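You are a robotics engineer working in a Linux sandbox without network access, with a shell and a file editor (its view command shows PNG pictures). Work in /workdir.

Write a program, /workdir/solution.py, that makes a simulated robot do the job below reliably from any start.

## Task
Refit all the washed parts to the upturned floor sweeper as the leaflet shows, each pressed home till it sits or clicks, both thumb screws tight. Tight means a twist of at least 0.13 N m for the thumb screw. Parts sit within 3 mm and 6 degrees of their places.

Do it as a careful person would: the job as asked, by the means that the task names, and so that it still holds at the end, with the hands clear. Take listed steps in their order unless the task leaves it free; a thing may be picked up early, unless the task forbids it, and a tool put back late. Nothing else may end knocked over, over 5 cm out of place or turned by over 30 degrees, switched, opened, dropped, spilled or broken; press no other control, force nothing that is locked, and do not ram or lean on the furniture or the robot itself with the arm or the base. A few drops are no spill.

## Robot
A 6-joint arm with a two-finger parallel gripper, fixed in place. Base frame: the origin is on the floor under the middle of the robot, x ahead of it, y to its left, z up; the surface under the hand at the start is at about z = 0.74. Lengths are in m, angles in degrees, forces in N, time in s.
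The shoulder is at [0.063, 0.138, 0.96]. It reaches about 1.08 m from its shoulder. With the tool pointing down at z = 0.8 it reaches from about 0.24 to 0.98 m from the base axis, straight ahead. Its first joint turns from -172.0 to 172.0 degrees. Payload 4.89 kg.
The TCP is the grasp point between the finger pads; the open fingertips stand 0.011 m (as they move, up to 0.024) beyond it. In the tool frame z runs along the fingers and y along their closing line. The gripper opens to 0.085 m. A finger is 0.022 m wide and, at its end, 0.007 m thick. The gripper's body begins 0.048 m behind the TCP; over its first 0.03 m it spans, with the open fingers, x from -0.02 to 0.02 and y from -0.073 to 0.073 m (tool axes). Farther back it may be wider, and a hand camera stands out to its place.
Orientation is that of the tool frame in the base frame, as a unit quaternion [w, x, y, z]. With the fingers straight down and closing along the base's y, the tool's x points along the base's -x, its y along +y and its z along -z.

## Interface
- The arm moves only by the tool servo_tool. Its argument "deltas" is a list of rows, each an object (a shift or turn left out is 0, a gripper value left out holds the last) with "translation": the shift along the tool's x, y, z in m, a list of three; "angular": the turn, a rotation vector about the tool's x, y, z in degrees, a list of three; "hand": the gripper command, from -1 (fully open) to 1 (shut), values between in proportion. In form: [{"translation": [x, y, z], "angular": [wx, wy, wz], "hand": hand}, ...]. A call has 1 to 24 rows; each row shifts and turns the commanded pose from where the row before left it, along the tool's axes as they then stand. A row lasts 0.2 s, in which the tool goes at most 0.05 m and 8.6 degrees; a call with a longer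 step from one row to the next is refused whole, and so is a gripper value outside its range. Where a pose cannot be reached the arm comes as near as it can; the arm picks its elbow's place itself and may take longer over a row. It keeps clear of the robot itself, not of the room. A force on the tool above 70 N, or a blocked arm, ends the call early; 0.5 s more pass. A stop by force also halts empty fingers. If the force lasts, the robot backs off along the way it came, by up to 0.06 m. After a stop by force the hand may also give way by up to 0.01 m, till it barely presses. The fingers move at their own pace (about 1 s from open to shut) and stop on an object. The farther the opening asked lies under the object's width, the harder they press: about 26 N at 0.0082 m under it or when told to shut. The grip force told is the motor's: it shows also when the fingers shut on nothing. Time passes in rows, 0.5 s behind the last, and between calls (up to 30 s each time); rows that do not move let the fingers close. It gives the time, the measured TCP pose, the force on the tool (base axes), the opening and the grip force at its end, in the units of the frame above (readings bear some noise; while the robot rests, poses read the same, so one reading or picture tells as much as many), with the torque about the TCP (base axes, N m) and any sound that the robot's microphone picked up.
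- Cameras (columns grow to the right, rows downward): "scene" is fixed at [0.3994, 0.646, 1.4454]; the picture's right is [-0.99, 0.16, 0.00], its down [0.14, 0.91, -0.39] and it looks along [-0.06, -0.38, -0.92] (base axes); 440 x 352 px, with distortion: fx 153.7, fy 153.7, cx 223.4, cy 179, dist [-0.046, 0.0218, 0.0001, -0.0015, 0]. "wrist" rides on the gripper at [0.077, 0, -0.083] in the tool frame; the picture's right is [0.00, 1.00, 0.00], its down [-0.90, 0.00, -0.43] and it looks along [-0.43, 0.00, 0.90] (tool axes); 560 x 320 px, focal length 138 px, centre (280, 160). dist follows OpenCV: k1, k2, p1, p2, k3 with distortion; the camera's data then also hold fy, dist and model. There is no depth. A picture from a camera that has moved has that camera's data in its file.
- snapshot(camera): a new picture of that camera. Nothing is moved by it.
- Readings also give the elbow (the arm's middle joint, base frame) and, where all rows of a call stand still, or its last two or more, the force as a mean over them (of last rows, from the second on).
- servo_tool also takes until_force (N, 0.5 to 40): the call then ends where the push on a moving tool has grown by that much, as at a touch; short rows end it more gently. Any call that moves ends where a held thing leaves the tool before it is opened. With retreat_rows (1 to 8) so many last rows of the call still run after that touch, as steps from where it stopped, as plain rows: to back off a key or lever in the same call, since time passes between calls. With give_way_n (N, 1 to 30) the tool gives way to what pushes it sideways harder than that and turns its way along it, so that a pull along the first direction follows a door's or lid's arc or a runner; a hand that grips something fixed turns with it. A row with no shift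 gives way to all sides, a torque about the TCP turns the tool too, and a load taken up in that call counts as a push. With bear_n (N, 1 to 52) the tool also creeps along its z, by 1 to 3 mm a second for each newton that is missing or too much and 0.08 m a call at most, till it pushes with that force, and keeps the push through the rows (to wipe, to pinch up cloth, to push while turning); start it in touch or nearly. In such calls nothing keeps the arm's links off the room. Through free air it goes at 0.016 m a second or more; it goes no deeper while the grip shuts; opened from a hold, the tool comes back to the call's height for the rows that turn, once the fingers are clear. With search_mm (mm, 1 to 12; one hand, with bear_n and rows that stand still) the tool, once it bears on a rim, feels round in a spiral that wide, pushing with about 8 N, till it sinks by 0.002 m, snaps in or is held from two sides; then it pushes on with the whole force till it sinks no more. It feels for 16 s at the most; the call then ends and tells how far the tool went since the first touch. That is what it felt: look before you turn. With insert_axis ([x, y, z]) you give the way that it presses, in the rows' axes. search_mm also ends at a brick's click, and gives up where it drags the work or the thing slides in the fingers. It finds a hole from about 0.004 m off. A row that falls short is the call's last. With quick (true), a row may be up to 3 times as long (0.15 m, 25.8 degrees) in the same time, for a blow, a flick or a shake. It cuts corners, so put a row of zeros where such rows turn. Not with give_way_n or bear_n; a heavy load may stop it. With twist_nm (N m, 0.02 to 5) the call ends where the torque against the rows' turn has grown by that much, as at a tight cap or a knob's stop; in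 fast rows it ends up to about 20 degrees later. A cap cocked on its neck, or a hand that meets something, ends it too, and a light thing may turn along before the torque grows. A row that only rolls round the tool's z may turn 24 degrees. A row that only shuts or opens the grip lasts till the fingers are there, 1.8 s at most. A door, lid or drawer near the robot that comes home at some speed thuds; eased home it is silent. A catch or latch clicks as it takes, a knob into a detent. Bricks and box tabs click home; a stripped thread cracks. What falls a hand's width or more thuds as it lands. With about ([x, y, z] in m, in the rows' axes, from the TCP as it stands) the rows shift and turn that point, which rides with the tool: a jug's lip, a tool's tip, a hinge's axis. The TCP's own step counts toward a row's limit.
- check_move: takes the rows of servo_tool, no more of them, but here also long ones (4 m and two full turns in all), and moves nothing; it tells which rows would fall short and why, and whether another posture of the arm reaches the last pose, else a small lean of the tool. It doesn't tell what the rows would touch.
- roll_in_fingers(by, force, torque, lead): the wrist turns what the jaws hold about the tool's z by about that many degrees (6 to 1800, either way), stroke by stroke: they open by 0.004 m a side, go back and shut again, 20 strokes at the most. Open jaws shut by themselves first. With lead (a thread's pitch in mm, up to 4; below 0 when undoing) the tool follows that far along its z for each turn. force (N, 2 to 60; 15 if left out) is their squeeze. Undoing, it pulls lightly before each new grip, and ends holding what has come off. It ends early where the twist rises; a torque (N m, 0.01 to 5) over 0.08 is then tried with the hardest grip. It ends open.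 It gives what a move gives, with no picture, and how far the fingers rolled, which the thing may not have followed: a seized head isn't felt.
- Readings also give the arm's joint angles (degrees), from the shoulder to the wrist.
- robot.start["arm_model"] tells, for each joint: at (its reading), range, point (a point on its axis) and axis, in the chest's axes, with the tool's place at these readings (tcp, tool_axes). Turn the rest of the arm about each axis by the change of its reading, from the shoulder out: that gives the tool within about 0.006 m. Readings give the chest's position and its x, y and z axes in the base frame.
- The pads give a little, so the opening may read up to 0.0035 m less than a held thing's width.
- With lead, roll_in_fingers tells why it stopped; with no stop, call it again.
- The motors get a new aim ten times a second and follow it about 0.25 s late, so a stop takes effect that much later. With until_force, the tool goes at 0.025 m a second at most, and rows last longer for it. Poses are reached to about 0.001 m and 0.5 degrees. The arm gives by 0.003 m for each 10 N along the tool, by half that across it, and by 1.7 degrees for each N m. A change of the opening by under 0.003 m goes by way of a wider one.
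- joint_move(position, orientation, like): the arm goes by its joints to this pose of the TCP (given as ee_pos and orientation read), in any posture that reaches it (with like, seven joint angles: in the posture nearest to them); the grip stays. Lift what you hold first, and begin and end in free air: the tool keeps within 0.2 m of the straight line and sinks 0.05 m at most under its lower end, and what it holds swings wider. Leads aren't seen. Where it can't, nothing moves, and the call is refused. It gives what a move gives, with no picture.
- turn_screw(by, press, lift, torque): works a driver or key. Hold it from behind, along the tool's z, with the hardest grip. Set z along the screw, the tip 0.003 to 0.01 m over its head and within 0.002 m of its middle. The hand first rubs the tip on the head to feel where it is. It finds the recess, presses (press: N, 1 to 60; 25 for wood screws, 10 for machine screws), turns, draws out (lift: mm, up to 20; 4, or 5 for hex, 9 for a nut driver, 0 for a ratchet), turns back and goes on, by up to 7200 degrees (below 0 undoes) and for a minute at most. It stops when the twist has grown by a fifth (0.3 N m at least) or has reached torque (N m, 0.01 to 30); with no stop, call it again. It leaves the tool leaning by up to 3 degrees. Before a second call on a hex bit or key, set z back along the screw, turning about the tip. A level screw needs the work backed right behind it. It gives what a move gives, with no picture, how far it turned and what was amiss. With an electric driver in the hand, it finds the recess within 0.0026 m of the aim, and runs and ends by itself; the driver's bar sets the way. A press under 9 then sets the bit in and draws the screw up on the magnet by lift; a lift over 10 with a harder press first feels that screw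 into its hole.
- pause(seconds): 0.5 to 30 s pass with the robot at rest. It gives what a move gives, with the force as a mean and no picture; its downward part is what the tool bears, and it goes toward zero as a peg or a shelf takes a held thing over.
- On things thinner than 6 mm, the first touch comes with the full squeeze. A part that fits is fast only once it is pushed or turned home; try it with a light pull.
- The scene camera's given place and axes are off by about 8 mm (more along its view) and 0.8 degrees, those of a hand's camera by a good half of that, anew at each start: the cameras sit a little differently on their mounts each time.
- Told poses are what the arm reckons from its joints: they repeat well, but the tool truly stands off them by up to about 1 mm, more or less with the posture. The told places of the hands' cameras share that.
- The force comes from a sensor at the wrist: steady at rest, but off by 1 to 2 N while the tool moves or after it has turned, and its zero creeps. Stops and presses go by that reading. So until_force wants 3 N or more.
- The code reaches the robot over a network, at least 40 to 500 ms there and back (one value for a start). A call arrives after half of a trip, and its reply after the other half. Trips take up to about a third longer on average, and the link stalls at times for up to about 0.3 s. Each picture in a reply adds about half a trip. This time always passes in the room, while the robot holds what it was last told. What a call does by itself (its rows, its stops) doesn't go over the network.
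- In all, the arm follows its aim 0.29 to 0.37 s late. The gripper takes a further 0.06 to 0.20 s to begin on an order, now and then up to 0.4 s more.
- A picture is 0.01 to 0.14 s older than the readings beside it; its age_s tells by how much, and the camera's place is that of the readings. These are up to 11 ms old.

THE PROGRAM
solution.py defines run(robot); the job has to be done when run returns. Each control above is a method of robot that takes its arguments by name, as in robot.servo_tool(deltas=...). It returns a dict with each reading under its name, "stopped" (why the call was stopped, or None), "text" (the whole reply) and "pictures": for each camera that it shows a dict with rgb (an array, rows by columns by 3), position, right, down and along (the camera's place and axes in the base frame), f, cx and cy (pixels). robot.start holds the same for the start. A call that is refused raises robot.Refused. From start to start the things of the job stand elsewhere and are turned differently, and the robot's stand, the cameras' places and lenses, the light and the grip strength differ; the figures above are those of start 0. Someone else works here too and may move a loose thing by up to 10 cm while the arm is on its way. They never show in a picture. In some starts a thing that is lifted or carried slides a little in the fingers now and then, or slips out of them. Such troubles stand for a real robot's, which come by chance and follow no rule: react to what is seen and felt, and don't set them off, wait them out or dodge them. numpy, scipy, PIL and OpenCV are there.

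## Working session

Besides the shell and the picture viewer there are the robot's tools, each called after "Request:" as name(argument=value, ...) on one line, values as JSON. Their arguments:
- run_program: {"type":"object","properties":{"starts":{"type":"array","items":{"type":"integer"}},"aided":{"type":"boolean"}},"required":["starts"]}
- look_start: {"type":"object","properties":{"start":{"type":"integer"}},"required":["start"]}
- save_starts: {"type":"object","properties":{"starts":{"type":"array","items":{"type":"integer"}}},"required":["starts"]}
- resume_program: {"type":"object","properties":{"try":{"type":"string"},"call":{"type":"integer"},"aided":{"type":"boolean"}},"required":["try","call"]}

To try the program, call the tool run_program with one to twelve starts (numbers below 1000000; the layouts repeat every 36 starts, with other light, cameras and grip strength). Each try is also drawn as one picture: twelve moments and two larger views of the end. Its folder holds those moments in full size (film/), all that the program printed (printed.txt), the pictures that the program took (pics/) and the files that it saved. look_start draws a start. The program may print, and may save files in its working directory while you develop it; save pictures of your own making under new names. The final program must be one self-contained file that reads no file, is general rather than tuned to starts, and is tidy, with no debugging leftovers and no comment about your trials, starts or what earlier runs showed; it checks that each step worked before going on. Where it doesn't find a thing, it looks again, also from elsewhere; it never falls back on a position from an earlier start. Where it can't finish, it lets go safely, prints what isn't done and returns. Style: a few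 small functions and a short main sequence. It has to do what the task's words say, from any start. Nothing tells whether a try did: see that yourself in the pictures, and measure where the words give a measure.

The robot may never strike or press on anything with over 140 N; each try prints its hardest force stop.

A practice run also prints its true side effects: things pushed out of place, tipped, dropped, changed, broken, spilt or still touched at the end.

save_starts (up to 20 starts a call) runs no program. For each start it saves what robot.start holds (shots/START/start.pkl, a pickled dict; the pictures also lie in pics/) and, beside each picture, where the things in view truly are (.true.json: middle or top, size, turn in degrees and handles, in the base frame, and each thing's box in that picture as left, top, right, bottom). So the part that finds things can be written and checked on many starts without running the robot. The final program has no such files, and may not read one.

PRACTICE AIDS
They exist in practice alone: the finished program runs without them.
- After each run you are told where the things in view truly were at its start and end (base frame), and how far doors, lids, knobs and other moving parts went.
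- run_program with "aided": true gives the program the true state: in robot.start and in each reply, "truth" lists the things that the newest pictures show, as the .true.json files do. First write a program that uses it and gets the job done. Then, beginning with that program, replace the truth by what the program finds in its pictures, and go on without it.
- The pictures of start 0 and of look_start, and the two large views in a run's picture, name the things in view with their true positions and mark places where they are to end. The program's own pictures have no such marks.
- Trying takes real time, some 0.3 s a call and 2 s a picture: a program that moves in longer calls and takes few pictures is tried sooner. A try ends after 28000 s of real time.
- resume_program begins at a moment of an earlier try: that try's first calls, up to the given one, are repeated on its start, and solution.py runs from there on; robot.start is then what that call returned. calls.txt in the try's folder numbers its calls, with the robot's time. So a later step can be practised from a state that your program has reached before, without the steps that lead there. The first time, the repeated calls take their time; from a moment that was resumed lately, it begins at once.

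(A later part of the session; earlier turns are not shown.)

View /workdir/tmp/a.png

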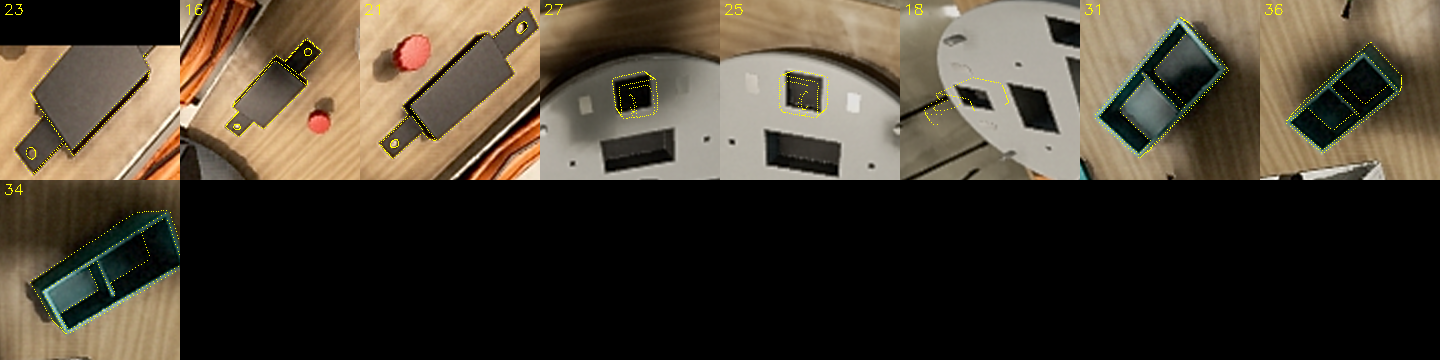

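```bash
cd /workdir && ls && wc -l src/*.py && cat build.sh && cat dev/log.py && cat src/00_head.py src/10_geometry.py src/20_models.py
```

```text
build.sh
dev
lg
pics
py
runs
shots
show
sm
solution.py
src
start0
tmp
trb
two
   30 src/00_head.py
  146 src/10_geometry.py
  101 src/20_models.py
  163 src/30_vision.py
  157 src/35_find.py
   97 src/40_arm.py
  243 src/50_bench.py
  118 src/60_handle.py
  230 src/70_steps.py
 1285 total
#!/bin/bash
# usage: build.sh [extra dev files]
cd /workdir; python3 - "$@" <<'P'
import glob,sys
open('solution.py','w').write('\n\n\n'.join(open(f).read().strip('\n') for f in sorted(glob.glob('src/*.py'))+sys.argv[1:])+'\n')
P
python3 -c "import ast;ast.parse(open('/workdir/solution.py').read())"
import pickle,time,os
np.set_printoptions(precision=2,suppress=True,linewidth=200)
def vec(T): return np.r_[T[:3,3],turn_of(T)]
_LOG=open('log.txt','a') if 'runs' in os.getcwd() else None
def log(*a):
    print(*[round(float(x),2) if isinstance(x,(float,np.floating)) else x for x in a],file=_LOG,flush=True)
class Spy:
    def __init__(s,robot): s.r=robot; s.start=robot.start; s.Refused=robot.Refused; s.n=0; s.rng=np.random.default_rng(int(robot.start['pictures']['wrist']['rgb'].sum())); s.t0=time.time(); s.last=robot.start; s.truth=robot.start.get('truth')
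    def __getattr__(s,name):
        def f(**k):
            if QUICK and name=='roll_in_fingers': k['by']=300
            drop=name=='servo_tool' and len(k)==1 and len(k['deltas'])>9 and s.last['gripper_force']>10 and s.last['grip_width']>.002 and s.rng.random()<DROP
            if drop: k['deltas']=k['deltas'][:int(len(k['deltas'])*min(1,s.rng.uniform(.25,1.05)))][:23]+[{'hand':1-(s.last['grip_width']*1000+5)/42.5}]
            r=getattr(s.r,name)(**k); s.n+=1
            if drop: r=s.r.servo_tool(deltas=[{'hand':1}]); s.n+=1; r['stopped']='DROP: left the tool'
            if QUICK and name=='roll_in_fingers': r['stopped']='torque asked for'
            if name=='snapshot':
                s.truth=r.get('truth')
                pickle.dump(dict(pic=r['pictures'][k['camera']],truth=s.truth,last={a:b for a,b in s.last.items() if a not in('pictures','truth')}),open(f'v{s.n:03d}.pkl','wb')); log(f'  #{s.n} snap t={time.time()-s.t0:.0f}')
            else:
                s.last=r
                extra={a:b for a,b in r.items() if a not in('stopped','text','clock','ee_pos','orientation','force','moment','grip_width','gripper_force','joint angles','elbow','pictures','truth','chest position','chest axes') and not a.startswith(('joints allow','stop','mean force'))}
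                log(f'  #{s.n}',name[:5],len(k.get('deltas',())),{a:(np.round(b,2).tolist()) for a,b in k.items() if a!='deltas'} or '','p',np.array(r['ee_pos'])*1000,'F',np.array(r['force']).round(1),'w',round(r['grip_width']*1000,1),'g',r['gripper_force'],(r['stopped'] or '').split('; the commanded')[0].replace('stopped in row ','STOP').replace(': the force on the tool changed by as much as was asked',''),extra or '')
            return r
        return f
TN={'bearing':'roller bearing','roller':'brush roller','battery':'battery pack','cover':'battery cover','filter':'pleated filter','wheel':'wheel unit','brush':'corner brush','screw':'thumb screw','guard':'roller guard','wiper':'wiper strip','caster':'front caster','cup':'dust cup','lid':'dust cup lid','tray':'roller holder'}
def truth(bench,kind,T):
    ts=[t for t in bench.arm.robot.truth or [] if t['name']==TN[kind]]
    if not ts: return ''
    t=min(ts,key=lambda t:norm(np.array(t['centre'])*1000-T[:3,3]))
    return f"TRUE {apply(inv(T),np.array(t['centre'])*1000).round(1)} yaw {wrap(t['yaw']-yaw_of(T),180):.1f} tilt {t['tilt']} foot {t['foot_top_z'][0]*1000-802:.0f}"
def keep(b):
    pickle.dump(dict(parts=[(p.kind,p.T,p.score,p.fitted) for p in b.parts],sweeper=b.sweeper,leaflet=b.leaflet,table=b.table,outline=b.outline,mount=b.arm.lens.mount,tint=b.arm.lens.tint,n=b.arm.robot.n),open(f'state{b.arm.robot.n:03d}.pkl','wb'))
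def note(b,tag,**k): pickle.dump(k,open(f'{tag}{b.arm.robot.n:03d}.pkl','wb'))
def final(b):
    ts={}
    for spin in (13,100):
        b.look_from(*b.sweeper[:2,3],170,spin)
        for t in b.arm.robot.truth or []: ts[(t['name'],tuple(np.round(t['centre'],2)))]=t
    pickle.dump(list(ts.values()),open('final.pkl','wb'))
QUICK=True; DROP=0.3
"""Refit the washed parts to the upturned floor sweeper, in the leaflet's order.

Lengths are in mm, angles in degrees, forces in N; poses are 4 x 4 matrices in the base frame.
"""
from collections import namedtuple
from functools import lru_cache
from itertools import product

import cv2
import numpy as np
from scipy.optimize import least_squares
from scipy.spatial import ConvexHull, cKDTree
from scipy.spatial.transform import Rotation

FAR = 1e6
SIDES = (-1, 1)
TABLE_Z = 740.0
PLATE = 62.0  # height of the sweeper's upturned plate over the table
RAMPS = {  # each colour from shade to full light
    'wood': [(14, 9, 4), (40, 30, 17), (110, 87, 59), (200, 165, 120), (205, 185, 155)],
    'black': [(0, 0, 0), (66, 64, 64)],
    'white': [(72, 68, 62), (252, 248, 244)],
    'red': [(30, 1, 0), (90, 11, 7), (160, 46, 40), (220, 72, 66), (246, 126, 117)],
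    'orange': [(30, 7, 2), (110, 45, 15), (205, 113, 48), (248, 152, 70)],
    'yellow': [(38, 23, 1), (110, 77, 13), (205, 175, 72), (250, 222, 96)],
    'green': [(5, 18, 2), (29, 69, 22), (57, 109, 52), (108, 202, 109)],
    'teal': [(2, 16, 16), (23, 67, 66), (50, 110, 110), (80, 190, 190), (170, 230, 230)],
    'blue': [(3, 6, 18), (14, 33, 68), (50, 92, 165), (126, 160, 215)],
}
COLOURS = list(RAMPS) + ['steel']  # steel looks anything from black to white
# ---------------------------------------------------------------- poses

def pose(x=0.0, y=0.0, z=0.0, rx=0.0, ry=0.0, rz=0.0):
    """A 4 x 4 pose from a shift (mm) and a rotation vector (degrees)."""
    T = np.eye(4)
    T[:3, :3] = cv2.Rodrigues(np.radians([rx, ry, rz], dtype=float))[0]
    T[:3, 3] = x, y, z
    return T


def inv(T):
    return np.linalg.inv(T)


def apply(T, points):
    return np.asarray(points, float) @ T[:3, :3].T + T[:3, 3]


def shifted(T, x=0.0, y=0.0, z=0.0):
    return pose(x, y, z) @ T


def swing(a, b):
    """The rotation vector of the least turn from direction a to direction b."""
    axis = np.cross(a, b)
    return unit(axis) * np.degrees(np.arctan2(norm(axis), np.dot(a, b)))


def turn_of(T):
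    return Rotation.from_matrix(T[:3, :3]).as_rotvec(degrees=True)


def yaw_of(T):
    return np.degrees(np.arctan2(T[1, 0], T[0, 0]))


def wrap(angle, period=360.0):
    return (angle + period / 2) % period - period / 2


def norm(v):
    return np.linalg.norm(v, axis=-1)


def unit(v):
    return v / np.maximum(norm(v), 1e-12)[..., None]


# ---------------------------------------------------------------- shapes

def prism(outline, lo, hi, colour, axis=2):
    """A convex outline drawn out along an axis: (near face, far face, colour)."""
    ends = [np.insert(np.array(outline, float), axis, at, axis=1) for at in (lo, hi)]
    return ends[0], ends[1], colour


def box(w, d, lo, hi, colour, x=0.0, y=0.0):
    return prism([(x + i * w / 2, y + j * d / 2) for i, j in ((1, 1), (-1, 1), (-1, -1), (1, -1))], lo, hi, colour)


def block(w, d, lo, hi, cut, colour):
    """A box with its upright edges cut off."""
    half = [(w / 2, cut - d / 2), (w / 2, d / 2 - cut), (w / 2 - cut, d / 2), (cut - w / 2, d / 2)]
    return prism(half + [(-x, -y) for x, y in half], lo, hi, colour)


def arc(radius, a=0.0, b=0.0, half=False):
    t = np.linspace(0, np.pi, 13) if half else np.linspace(0, 2 * np.pi, 24 if radius < 50 else 96, endpoint=False)
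    return np.c_[a + radius * np.cos(t), b + radius * np.sin(t)]


def moved(T, solid):
    return apply(T, solid[0]), apply(T, solid[1]), solid[2]


class Shape:
    """A union of coloured prisms, with points spread along the edges of all but the first `blunt` ones."""

    def __init__(self, *solids, spacing=2.0, most=99, blunt=0, holed=False):
        self.prisms, self.holed = solids, holed
        self.solids = [np.vstack(s[:2]) for s in solids]
        self.corners = np.vstack(self.solids)
        self.colours = np.array([COLOURS.index(s[2]) for s in solids])
        self.middle = np.average([s.mean(0) for s in self.solids], 0, [ConvexHull(s).volume for s in self.solids])
        self.radius, self.reach = norm(self.corners).max(), norm(self.corners - self.middle).max()
        planes, self.first, edges = [], [], []
        for near, far, _ in solids:
            up = unit(far[0] - near[0])
            sides = unit(np.cross(np.roll(near, -1, 0) - near, up))
            sides *= np.sign(sides[0] @ (near[0] - near.mean(0)))
            self.first.append(len(planes))
            planes += [(*n, n @ p) for n, p in [(-up, near[0]), (up, far[0]), *zip(sides, near)]]
            for i, side in enumerate(sides):
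                j = (i + 1) % len(sides)
                for a, b, other in ((near[i], near[j], -up), (far[i], far[j], up), (near[i], far[i], sides[i - 1])):
                    count = min(max(1, int(norm(b - a) / spacing) - 1), most) * (len(self.first) > blunt)
                    edges += [(a + (b - a) * (k + 1) / (count + 1), unit(b - a), side, other) for k in range(count)]
        self.planes = np.array(planes)
        self.points, self.tangents, self.face_a, self.face_b = np.array(edges).transpose(1, 0, 2)

    def cast(self, T, rays):
        """Depth, colour and face at which camera rays meet the shape, whose pose before the camera is T."""
        normals = self.planes[:, :3] @ T[:3, :3].T
        slope = rays @ normals.T + 1e-12
        depth = (self.planes[:, 3] + normals @ T[:3, 3]) / slope
        enter = np.maximum.reduceat(np.where(slope < 0, depth, 0), self.first, axis=1)
        leave = np.minimum.reduceat(np.where(slope > 0, depth, FAR), self.first, axis=1)
        hit = np.where(enter < leave, enter, FAR)
        nearest = hit.min(1)
        faces = self.planes[(depth == nearest[:, None]).argmax(1), :3]
        return nearest, np.where(nearest < FAR, self.colours[hit.argmin(1)], -1), faces

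    def screen(self, T, rays):
        """The depth beyond which the shape hides things; the black of a holed shape hides nothing."""
        depth, colours, _ = self.cast(T, rays)
        return np.where(self.holed & (colours == COLOURS.index('black')), FAR, depth)

    def distance(self, T, points):
        """A lower bound for each point's distance from the shape at pose T; below 0 inside."""
        over = apply(inv(T), points) @ self.planes[:, :3].T - self.planes[:, 3]
        return np.maximum.reduceat(over, self.first, axis=-1).min(-1)

    def settled(self, T, floor):
        """The pose in which the shape comes to rest on a level floor when it is let go at T."""
        faces, down = ConvexHull(self.corners - self.middle).equations, -T[2, :3]
        for _ in range(4):
            down = faces[(faces[:, :3] @ down / faces[:, 3]).argmin(), :3]
        centre = apply(T, self.middle)
        T = pose(*centre, *swing(T[:3, :3] @ down, (0, 0, -1))) @ pose(*-centre) @ T
        return shifted(T, z=floor - apply(T, self.corners)[:, 2].min())


def tip_depth(opening):
    """How far the fingertips stand beyond the TCP at this opening."""
    return np.sqrt(57.15 ** 2 - (opening / 2 - 5.4) ** 2) - 32.8


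@lru_cache(maxsize=None)
def hand_shape(opening):
    tip, half = tip_depth(opening), opening / 2
    finger = [(half, tip), (half + 7, tip), (half + 15, tip - 17), (half + 15, tip - 38), (half, tip - 38)]
    knuckle = [(half, tip - 17), (half + 15, tip - 17), (half + 35, tip - 38), (half, tip - 44)]
    link = [(half + 35, tip - 38), (75, -70), (0, -70), (half - 2, tip - 44)]
    return Shape(box(76, 150, -90, -46, 'black'), *[
        prism([(s * y, z) for y, z in outline], -width / 2, width / 2, 'black', 0)
        for s in SIDES for outline, width in ((finger, 22), (knuckle, 27), (link, 40))], spacing=6.0)
# ---------------------------------------------------------------- the things of the job

POCKETS = [  # width, length, x, y, depth
    (111, 51, 0, 102, 32), (119, 13, 0, 63, 9), (178, 60, 0, 16, 18), (32, 76, 118, 16, 28), (32, 76, -118, 16, 28),
    (69, 38, 0, -62, 25), (31, 31, 0, -121, 14), (6, 6, 64, -62, 20), (6, 6, -64, -62, 20)]
WELLS = [(136, 44, 0, 16, 40), (17, 29, 79.5, 16, 30), (17, 29, -79.5, 16, 30)]
SWEEPER = Shape(prism(arc(147.8), -PLATE, 0, 'white'),
                *[box(w, d, 0, 0.01, 'black', x, y) for w, d, x, y, _ in POCKETS], spacing=3.0, holed=True)
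HOLLOWS = Shape(*[box(w, d, -depth, 500, 'black', x, y) for w, d, x, y, depth in POCKETS + WELLS], spacing=FAR)
CAMERA = Shape(box(70, 50, -110, -68, 'black', x=63), spacing=8.0)
SHEET = pose(z=5, rx=60)  # the sheet in the frame of the leaflet's stand
LEAFLET = Shape(moved(SHEET, box(420, 300, -2, 0, 'white', y=150)), box(420, 193, 0, 4, 'white', y=94.5),
                prism([(2, 4), (120, 208), (170, 4)], -130, 130, 'white', 0), spacing=6.0)
LEAFLET_PICTURES = [(u, v, 31) for u in (-161, -80, 0, 81, 161) for v in (128, 216)] + [
    (-161, 43, 31), (-40, 49, 40), (120, 45, 34)]

SHAPES = {
    'bearing': Shape(box(16, 28, 0, 14, 'yellow'), *[
        prism([(s * 14, 14), (s * 14, 28), (s * 7.5, 28), (s * 4.5, 24), (s * 4.5, 14)], -8, 8, 'yellow', 0)
        for s in SIDES], spacing=1.5),
    'roller': Shape(prism(arc(15.6), -62, 62, 'orange', 0), *[solid for s in SIDES for solid in (
        prism(arc(17), s * 62, s * 66, 'orange', 0), prism(arc(4)[::3], s * 66, s * 86, 'steel', 0))], most=7),
    'guard': Shape(*[solid for s in SIDES for solid in (
        box(192, 14.5, 8, 12, 'black', y=s * 28.75), box(27, 43, 8, 12, 'black', x=s * 82.5),
        box(177, 8, 0, 8, 'black', y=s * 25.5), box(19.5, 43, 0, 8, 'black', x=s * 78.75),
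        box(12, 24, 12, 26, 'orange', x=s * 82))], spacing=3.0),
    'wiper': Shape(box(118, 12, 0, 9, 'white'), box(114, 4, 9, 26, 'white')),
    'cup': Shape(box(104, 44, 0, 3, 'teal'), box(3, 44, 3, 30, 'teal'), *[solid for s in SIDES for solid in (
        box(110, 3, 0, 44, 'teal', y=s * 23.5), box(3, 44, 0, 44, 'teal', x=s * 53.5))], spacing=3.0),
    'battery': Shape(block(68, 37, 0, 37, 2.5, 'green'), box(56, 26, 37, 37.01, 'white')),
    'filter': Shape(box(48.6, 42, 0, 19, 'yellow'), box(42.6, 36, 19, 19.01, 'white'), box(12, 18, 19.01, 35, 'yellow')),
    'lid': Shape(box(110, 50, 5, 13, 'teal'), box(103, 43, 0, 5, 'teal')),
    'cover': Shape(box(76, 45, 0, 15, 'black'), *[solid for s in SIDES for solid in (
        box(36, 22, 0, 4, 'black', x=s * 56), prism(arc(4, s * 64), 4, 4.01, 'wood'))]),
    'screw': Shape(prism(arc(11.9), 20, 32, 'red'), prism(arc(6.5)[::2], 13, 20, 'red'), prism(arc(2.5)[::3], 0, 13, 'steel')),
    'caster': Shape(block(30, 30, 0, 25, 1.6, 'white'), prism(arc(12.2, 0, 30), -7, 7, 'black', 0),
                    prism(arc(7.4, 0, 30), -7.2, 7.2, 'white', 0), spacing=1.5),
    'wheel': Shape(box(31, 75, 0, 30, 'blue'), prism(arc(28, 0, 30, True), -9, 9, 'black', 0),
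                   prism(arc(18.4, 0, 30, True), -9.2, 9.2, 'white', 0)),
    'brush': Shape(prism(arc(11), 0, 16, 'green'), *[
        moved(pose(rz=a) @ pose(z=7.3, ry=-22), solid) for a in (30, 150, 270) for solid in (
            box(12, 4, -2, 2, 'green', x=15), prism([(21, -1.8), (37, -3.5), (37, 3.5), (21, 1.8)], -0.6, 0.6, 'black'))]),
    'tray': Shape(box(200, 88, 0, 20, 'white'), box(172, 46, 20, 20.01, 'wood', y=19.5), spacing=3.0),
}
SURE = {'brush': 0.5, 'filter': 0.55, 'screw': 0.55, 'cup': 0.6, 'wiper': 0.75}  # scores from which a find counts, where that isn't 0.7
IN_TRAY = {'roller': 5.3, 'screw': 4, 'tray': 0}  # how high things lie in the roller's tray, where that isn't its top

PINCHES = {  # where the pads take each kind of part, the best first: sideways offset, height, turn about z, width
    'bearing': [(3.5, 24.5, 0, 28), (-3.5, 24.5, 0, 28), (0, 14, 0, 28), (0, 10, 90, 16)],
    'roller': [(0, 1, 0, 34)],
    'guard': [(0, 11.5, 0, 72)],
    'wiper': [(0, 19, 0, 4), (0, 6, 0, 12)],
    'cup': [(0, 38, 0, 50), (0, 22, 0, 50)],
    'battery': [(0, 30, 0, 37), (0, 30, 90, 68), (0, 18, 0, 37), (0, 18, 90, 68)],
    'filter': [(0, 28, 90, 12), (0, 28, 0, 18), (0, 12, 0, 42), (0, 12, 90, 48.6)],
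    'lid': [(0, 10, 0, 50)],
    'cover': [(0, 8, 0, 45), (0, 11.5, 90, 76)],
    'screw': [(0, 26.5, turn + 7.5, 24) for turn in range(0, 180, 15)],
    'caster': [(0, 20, 90, 30), (0, 20, 0, 30)],
    'wheel': [(0, 25, 90, 31), (0, 24, 0, 75)],
    'brush': [(7.7, 9, turn, 23.5) for turn in (30, 150, 270)],
}
TURNS = {'screw': 15, 'brush': 120}  # the turn after which a part looks the same, where that isn't 180
CLICKING = ('guard', 'wiper', 'cup', 'lid', 'caster', 'wheel', 'brush')

# A step gives the part's place on the plate; the heights over that place at which the part first meets the sweeper (entry)
# and is safely guided (inside); and how high (top) and where along its length (presses) it is pressed.
Step = namedtuple('Step', 'kind place entry inside top presses')
STEPS = [  # in the leaflet's order
    *[Step('bearing', (s * 79.5, 16, -30), 30, 8, 28.3, [-s * 3.5]) for s in SIDES],
    Step('roller', (0, 16, -12), 29, 9, 16.6, [0]),
    Step('guard', (0, 16, -8), 8, 5, 26, [-82, 82]),
    Step('wiper', (0, 63, -8), 8, 5, 26, [0]),
    Step('cup', (0, 102, -32), 32, 26, 30, [0]),
    Step('battery', (0, -62, -26), 26, 20, 37, [0]),
    *[Step('filter', (s * 26.6, 102, -28), 40, 15, 35, [0]) for s in SIDES],
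    Step('lid', (0, 102, 8), 5, 2.8, 13.3, [0]),
    Step('cover', (0, -62, 0), 11, 6, 15, [0]),
    *[Step('screw', (s * 64, -62, -7), 11, 5.3, 32, []) for s in SIDES],
    Step('caster', (0, -121, -12), 12, 8, 42.8, [0]),
    *[Step('wheel', (s * 118, 16, -28), 28, 22, 59, [0]) for s in SIDES],
    *[Step('brush', (s * 84, -106, 0), 10, 6, 16.2, [0]) for s in SIDES]]


@lru_cache(maxsize=None)
def attitudes(kind):
    """The ways in which a part can rest on a floor, upright first, with its middle over the origin."""
    shape, ways = SHAPES[kind], {}
    for tip, turn in product([0] if kind in ('roller', 'tray') else (0, 180, 90, 60, 125), (0, 90, 180)):
        T = shape.settled(pose(rx=tip) @ pose(rz=turn), 0)
        height = apply(T, shape.corners)[:, 2].max()
        if height < 15 + 1.5 * shape.corners[:, 2].max():
            ways.setdefault((round(4 * T[2, 2]), round(height)), shifted(T, *-apply(T, shape.middle)[:2]))
    return list(ways.values())


@lru_cache(maxsize=1)
def assembly(count):
    """The sweeper as it looks after so many steps. Its rounded rim gives no sharp edge."""
    parts = [moved(pose(*step.place), solid) for step in STEPS[:count] for solid in SHAPES[step.kind].prisms]
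    return Shape(*SWEEPER.prisms, *parts, spacing=3.0, most=16, blunt=1)
```

```bash
cd /workdir && cat src/30_vision.py src/35_find.py
```

```text
# ---------------------------------------------------------------- pictures

def grid(*axes):
    return np.stack(np.meshgrid(*axes, indexing='ij'), -1).reshape(-1, len(axes)).astype(float)


def sample(image, pixels, outside=0.0, method=cv2.INTER_LINEAR):
    where = pixels.reshape(-1, pixels.shape[-2], 2).astype(np.float32)
    values = cv2.remap(image, where, None, method, borderValue=(outside,) * 4)
    return values.reshape(pixels.shape[:-1] + image.shape[2:])


@lru_cache(maxsize=None)
def colour_table():
    """For each of 64 x 64 x 64 shades, the chance that it is each of the colours."""
    shades = grid(*[np.arange(1.5, 256, 4)] * 3)
    lines = [np.vstack([np.linspace(a, b, 40) for a, b in zip(ramp, ramp[1:])]) for ramp in RAMPS.values()]
    off = np.stack([cKDTree(line).query(shades)[0] for line in lines], 1)
    odds = (1 + (off / (5 + 0.06 * shades.max(1, keepdims=True))) ** 2) ** -3
    chances = odds / (odds.sum(1, keepdims=True) + 0.002)
    return np.c_[chances, chances[:, COLOURS.index('black')] + chances[:, COLOURS.index('white')]].astype(np.float32)


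class Lens:
    """What is learnt about a camera: how it sits on its mount, and its colour cast."""

    def __init__(self):
        self.mount, self.tint = np.eye(4), np.ones(3)


class View:
    """A picture with the camera's pose and the hand's."""

    def __init__(self, picture, lens, tool=None, opening=85.0):
        self.rgb, self.lens, self.tool = picture['rgb'], lens, tool
        self.hand = hand_shape(round(opening))
        self.told = np.eye(4)
        axes = np.array([picture['right'], picture['down'], picture['along']]).T
        self.told[:3, :3] = Rotation.from_matrix(axes).as_matrix()
        self.told[:3, 3] = 1000 * np.array(picture['position'])
        self.f, self.centre = picture['f'], np.array([picture['cx'], picture['cy']]) - 0.5
        self.dist = picture.get('dist', (0, 0))
        self.smooth = cv2.GaussianBlur(self.rgb.astype(np.float32), (0, 0), 0.7)

    @property
    def camera(self):
        return self.told @ self.lens.mount

    def pixels(self, points):
        """Where points, given before the camera, lie in the picture."""
        q = points[..., :2] / np.maximum(points[..., 2:], 1.0)
        if self.dist[0]:
            r2 = (q ** 2).sum(-1, keepdims=True)
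            q = q * (1 + self.dist[0] * r2 + self.dist[1] * r2 ** 2)
        return q * self.f + self.centre

    def project(self, points):
        return self.pixels(apply(inv(self.camera), points))

    def rays(self, pixels):
        return np.c_[(pixels - self.centre) / self.f, np.ones(len(pixels))]

    def inside(self, pixels, margin=3):
        return ((pixels > margin) & (pixels < np.array(self.rgb.shape[1::-1]) - 1 - margin)).all(-1)

    def chances(self, values):
        """The chance of each colour for these pixel values."""
        return colour_table()[(values / (4 * self.lens.tint)).astype(int).clip(0, 63) @ (4096, 64, 1)]

    def covered(self, things=(), colour=None):
        """The mask of pixels covered by the hand and by these (shape, pose) pairs, or by their pieces of one colour."""
        mask = np.zeros(self.rgb.shape[:2], np.uint8)
        for shape, T in list(things) + ([] if self.tool is None else [(self.hand, self.tool)]):
            local = inv(self.camera) @ T
            for corners, own in zip(shape.solids, shape.colours):
                q = self.pixels(in_front(apply(local, corners))).round().astype(np.int32)
                if len(q) and colour in (None, own):
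                    cv2.fillConvexPoly(mask, cv2.convexHull(q), 1)
        return cv2.dilate(mask, np.ones((5, 5))) > 0


def in_front(corners, near=10.0):
    """The corners of a convex solid once all that lies behind the camera is cut off."""
    front, back = corners[corners[:, 2] > near], corners[corners[:, 2] <= near, None]
    cuts = front + (back - front) * (front[:, 2:] - near) / (front - back)[..., 2:]
    return np.vstack([front, cuts.reshape(-1, 3)])


# ---------------------------------------------------------------- fitting shapes to their edges

def visible_edges(shape, T, view, others):
    """The shape's edge points that show in the view, their pixels and normals, and the colours and faces on both sides."""
    local = inv(view.camera) @ T
    points, to_eye = apply(local, shape.points), inv(local)[:3, 3] - shape.points
    front_a, front_b = (shape.face_a * to_eye).sum(1) > 0, (shape.face_b * to_eye).sum(1) > 0
    pixels = view.pixels(points)
    index = np.flatnonzero((front_a | front_b) & (points[:, 2] > 20) & view.inside(pixels))
    points, pixels = points[index], pixels[index]
    along = unit(view.pixels(points + 0.1 * shape.tangents[index] @ local[:3, :3].T) - pixels)
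    normals = along[:, ::-1] * (1, -1)
    casts = [shape.cast(local, view.rays(pixels + s * 0.2 * normals)) for s in SIDES]
    depths, colours, faces = (np.stack(both, 1) for both in zip(*casts))
    rise = np.diff(faces @ T[2, :3])[:, 0]
    keep = np.flatnonzero(((colours[:, 0] != colours[:, 1]) | (abs(rise) > 0.7) & (colours[:, 0] >= 0))
                          & (shape.cast(local, view.rays(pixels))[0] > points[:, 2] - 0.1))
    for (other, place, slack), s in product([(view.hand, view.tool, 15)] + [(*o, -3) for o in others], SIDES):
        depth = other.screen(inv(view.camera) @ place, view.rays(pixels[keep] + s * 2.5 * normals[keep]))
        keep = keep[depth > points[keep, 2] + slack]
    return shape.points[index[keep]], pixels[keep], normals[keep], colours[keep], rise[keep]


def measure_edges(shape, T, view, others, reach):
    """Where the edges truly lie: the points, their normals and pixels in the picture, and how clearly each shows."""
    points, pixels, normals, colours, rise = visible_edges(shape, T, view, others)
    if not len(points):
        return points, normals, pixels, rise
    steps = np.arange(-reach - 2, reach + 2.01, 0.5)
    line = pixels[:, None] + normals[:, None] * steps[:, None]
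    across = normals[:, None, ::-1] * (1, -1)
    profile = sum(sample(view.smooth, line + k * across, method=cv2.INTER_CUBIC) for k in (-0.8, 0, 0.8)) / 3
    slope, rows = norm(profile[:, 5:-3] - profile[:, 3:-5]), np.arange(len(points))
    chances = view.chances(profile)
    first, second = (chances[rows, :, c] * (c >= 0)[:, None] for c in colours.T)
    change = np.maximum(first[:, :-8] - first[:, 8:], second[:, 8:] - second[:, :-8])
    crease, black = colours[:, :1] == colours[:, 1:], colours == COLOURS.index('black')
    lighter = np.where(crease, rise[:, None], -np.diff(1.0 * black)) * (profile[:, 6:-2] - profile[:, 2:-6]).sum(2) > 0
    own = np.where(crease, np.sqrt(first[:, :-8] * second[:, 8:]), np.where(black[:, :1], first[:, :-8], second[:, 8:]))
    score = np.maximum(~crease * change, 0.6 * lighter * own) * slope / (slope + 8)
    score = score[:, 1:-1] * (slope[:, 1:-1] >= slope[:, 2:]) * (slope[:, 1:-1] > slope[:, :-2])
    at = (score / (1 + 0.5 * (steps[5:-5] / reach) ** 2)).argmax(1)
    before, peak, after = slope[rows, at], slope[rows, at + 1], slope[rows, at + 2]
    shift = steps[5:-5][at] + (0.25 * (before - after) / np.minimum(before - 2 * peak + after, -1e-6)).clip(-0.5, 0.5)
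    return points, normals, pixels + normals * shift[:, None], score[rows, at].clip(0, 1)


def fit_edges(shape, T, views, slack, reaches, others=(), pivot=None, lens=None):
    """Refine a pose, and the mount of `lens` if given; gives the pose and the share of edges that bear it out.

    `slack` says how far the pose may shift along and turn about the axes of `pivot`.
    """
    x = np.zeros(6 if lens is None else 12)
    pivot = pose(*apply(T, shape.middle)) if pivot is None else pivot
    mount = views[0].lens.mount

    def placed(x):
        if lens is not None:
            lens.mount = mount @ pose(*10 * x[6:])
        return pivot @ pose(*x[:6] * slack) @ inv(pivot) @ T

    def misses(x):
        P = placed(x)
        return np.concatenate([((v.project(apply(P, p)) - q) * n).sum(1) for v, (p, n, q, _) in zip(views, seen)])

    for reach in reaches:
        seen = [measure_edges(shape, placed(x), view, others, reach) for view in views]
        clear = np.concatenate([edges[3] for edges in seen])
        slopes = np.stack([misses(x + 0.005 * e) - misses(x - 0.005 * e) for e in np.eye(len(x))], 1) * 100
        miss = misses(x)
        for scale in reach * np.array([0.6, 0.4, 0.3, 0.2, 0.2, 0.2]):
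            weighted = slopes.T * clear ** 2 / (1 + (miss / scale) ** 2)
            step = np.linalg.solve(weighted @ slopes + np.eye(len(x)), -weighted @ miss - x)
            x, miss = x + step, miss + slopes @ step
    return placed(x), ((abs(miss) < 0.7) & (clear > 0.15)).sum() / (len(miss) + 5)
# ---------------------------------------------------------------- finding things

CELL = 4.0


def sweeper_pattern():
    points = grid(np.arange(-140, 141, 14), np.arange(-134, 141, 14), [0])
    points = points[norm(points) < 143]
    return points, np.any([(abs(points[:, 0] - x) < w / 2) & (abs(points[:, 1] - y) < d / 2) for w, d, x, y, _ in POCKETS], 0)


def leaflet_pattern():
    points = grid(np.linspace(-201, 201, 31), np.arange(8, 260, 14), [0])
    dark = np.any([norm(points - (u, v, 0)) < r for u, v, r in LEAFLET_PICTURES], 0)
    return apply(SHEET, points), dark


def match_pattern(pattern, views, centre, span, yaws, step):
    """How well a light and dark pattern matches the views at best, and its pose then, on the level of `centre`."""
    points, dark = pattern
    shades = [np.where(v.covered(), -1, np.sqrt(cv2.blur(v.smooth.min(2), (2, 2)))).astype(np.float32) for v in views]
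    best = (-1.0, None)
    for _ in range(2):
        places = centre + grid(*[np.arange(-span, span + 1, step)] * 2, [0])
        for yaw in yaws:
            world, scores = (places[:, None] + apply(pose(rz=yaw), points)).astype(np.float32), 0
            for view, shade in zip(views, shades):
                seen = sample(shade, view.project(world), -1, cv2.INTER_NEAREST)
                valid = seen >= 0
                count = valid.sum(1, keepdims=True) + 1e-6
                a = (seen - (seen * valid).sum(1, keepdims=True) / count) * valid
                b = ((dark * valid).sum(1, keepdims=True) / count - dark) * valid
                scores += (a * b).sum(1) / np.sqrt(((a * a).sum(1) + count[:, 0]) * len(dark) * dark.var()) / len(views)
            if scores.max() > best[0]:
                best = (scores.max(), pose(*places[scores.argmax()], rz=yaw))
        centre, span, step, yaws = best[1][:3, 3], 1.5 * step, step / 4, yaw_of(best[1]) + np.arange(-9, 10, 1.5)
    return best


def tint_of(sweeper, views):
    """The camera's colour cast, read off the sweeper's grey plate."""
    points, dark = sweeper_pattern()
    values = np.vstack([sample(v.smooth, v.project(apply(sweeper, points[~dark]))) for v in views])
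    values = values[(values.mean(1) > 60) & (values.max(1) < 245)]
    return np.median(values / values.mean(1, keepdims=True), 0)


def ring_round(mask, width):
    return ~mask & (cv2.dilate(mask.astype(np.uint8), np.ones((2 * width + 1,) * 2)) > 0)


def likeness(shape, T, views, others=()):
    """How well the pictures bear out the shape at pose T, up to 1: its colours within its outline and not around it."""
    scores, weights = [], []
    for view in views:
        outline = view.project(apply(T, shape.corners))
        low, high = (np.clip(q, 0, np.array(view.rgb.shape[1::-1]) - 1) for q in (outline.min(0) - 5, outline.max(0) + 5))
        step = int(np.sqrt(np.prod(high - low)) / 50) + 1
        columns, rows = (np.arange(int(a), int(b) + 1, step) for a, b in zip(low, high))
        rays = view.rays(grid(columns, rows))
        depth, colours, _ = shape.cast(inv(view.camera) @ T, rays)
        shown = ~view.covered()[rows][:, columns].T.ravel()
        for other, place in others:
            shown &= other.screen(inv(view.camera) @ place, rays) >= depth - 3
        inner = colours >= 0
        ring = shown & ring_round(inner.reshape(len(columns), -1), 3).ravel()
        chances = view.chances(view.smooth[rows][:, columns].transpose(1, 0, 2).reshape(-1, 3))
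        patches = [chances[shown & (colours == c), c] for c in set(shape.colours) - {0}]
        sizes = np.sqrt([len(p) for p in patches]) + 1e-6
        scores.append(sum(p.sum() / s for p, s in zip(patches, sizes)) / sizes.sum()
                      - chances[ring, shape.colours[0]].sum() / (ring.sum() + 1))
        weights.append(np.sqrt((shown & inner).sum()) * (shown & inner).sum() / (inner.sum() + 1))
    return np.dot(scores, weights) / (sum(weights) + 1)


def best_views(shape, T, views, hidden, count=4):
    """The nearest views in which the shape isn't hidden."""
    centre = apply(T, shape.middle)
    ranked = []
    for view in sorted(views, key=lambda v: norm(v.camera[:3, 3] - centre)):
        points = apply(inv(view.camera) @ T, shape.points[::7])
        shown = view.inside(view.pixels(points))
        for other, place in [(view.hand, view.tool), *hidden]:
            shown &= other.screen(inv(view.camera) @ place, points) > 0.97
        if shown.mean() > 0.6:
            ranked.append(view)
    return ranked[:count]


class Plan:
    """Several views of an area, as evidence for and against things of each colour that aren't known yet."""

    def __init__(self, views, hidden):
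        self.views, self.hidden = views, hidden
        self.shown = {view: (~view.covered(hidden)).astype(np.float32) for view in views}
        self.evidence = {view: (view.chances(view.smooth).transpose(2, 0, 1).copy() - 0.35) * self.shown[view] for view in views}

    def explain(self, shape, T):
        for view, colour in product(self.views, set(shape.colours)):
            layer = self.evidence[view][colour]
            layer[view.covered([(shape, T)], colour) & (layer > 0)] = 0

    def merged(self, cells, colour):
        """The evidence for a colour at a grid of points, mostly from the views that look straight down on them."""
        total, weights = 0, 0.002
        for view in self.views:
            pixels = view.project(cells)
            weight = sample(self.shown[view], pixels) * unit(view.camera[:3, 3] - cells)[..., 2] ** 4
            total, weights = total + weight * sample(self.evidence[view][colour].clip(0) ** 0.5, pixels), weights + weight
        return (total / weights) ** 2

    def table_outline(self, cells):
        wood = cv2.morphologyEx((self.merged(cells, 0) > 0.5).astype(np.uint8), cv2.MORPH_OPEN, np.ones((5, 5)))
        _, labels, stats, _ = cv2.connectedComponentsWithStats(wood)
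        return cv2.convexHull(cells[(stats[labels, 4] > 0.15 * wood.sum()) & (wood > 0), :2].astype(np.float32))

    def blobs(self, shape, cells, mask, count):
        """Cells over which the plainest patches of the shape's main colour show, alone or with its second colour."""
        heats = [mask * self.merged(cells + (0, 0, 0.6 * np.ptp(shape.corners[:, 2])), colour) for colour in shape.colours[:2]]
        main, second = (np.subtract(*[cv2.GaussianBlur(heat, (0, 0), k * shape.reach / CELL) for k in (0.45, 1.2)]).clip(0) for heat in heats)
        peaks = False
        for heat in (main, np.sqrt(main * second)):
            heat = heat * (heat == cv2.dilate(heat, np.ones((7, 7))))
            peaks |= heat >= max(0.01, heat.max() / 8, np.sort(heat, None)[-count])
        return cells[peaks]

    def match(self, shape, T, views, turns, shifts):
        """For each of these turns about the shape's middle, the best shift of pose T: (score, pose), the best first."""
        centre, square = apply(T, shape.middle), grid(*[np.linspace(-1, 1, 29)] * 2, [0])
        poses = [pose(*centre, *turn) @ pose(*-centre) @ T for turn in turns]
        scores = np.zeros((len(poses), len(shifts)))
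        for view in views:
            rays = apply(inv(view.camera), centre) + (shape.reach + 8) * square
            pixels = view.pixels(rays[:, None] + shifts @ view.camera[:3, :3])
            seen = {c: sample(self.evidence[view][c], pixels) for c in set(shape.colours) - {0}}
            for score, P in zip(scores, poses):
                colours = shape.cast(inv(view.camera) @ P, rays)[1]
                own, ring = colours == shape.colours[0], ring_round(colours.reshape(29, 29) >= 0, 2).ravel()
                score += sum((colours == c) @ seen[c] for c in seen) - own.sum() * seen[shape.colours[0]][ring].clip(0).mean(0)
        return sorted([(score.max(), shifted(P, *shifts[score.argmax()])) for score, P in zip(scores, poses)], key=lambda m: -m[0])

    def guesses(self, kind, point, effort):
        """Likely (score, pose) of a part near a point on its floor: upright (effort 0), on any side (1) or any way at all (2)."""
        shape, steps = SHAPES[kind], np.arange(-6, 7)
        rests = [shifted(T, *point) for T in attitudes(kind)[:None if effort else 1]]
        views, found = best_views(shape, rests[0], self.views, self.hidden, 3), []
        for T in rests:
            for yaws, step in ((range(0, 360, 15), 2 + shape.reach / 12), (range(-9, 10, 3), 1)):
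                score, T = self.match(shape, T, views, grid([0], [0], yaws), step * grid(steps, steps, [0]))[0]
            found.append((score, T))
        if effort > 1:
            turns = 30 * grid(steps, steps, steps)
            for score, T in self.match(shape, rests[0], views, turns[norm(turns) < 180], grid(*[3 * steps[::2]] * 2, 6 * steps))[:8]:
                for step in (15, 10, 5):
                    score, T = self.match(shape, T, views, step * grid(*[(-1, 0, 1)] * 3), grid(*[steps[::2]] * 3))[0]
                found.append((0.9 * score, T))
        return [(score, T) for score, T in found if score > max(2, max(score for score, _ in found) - 25)]
```

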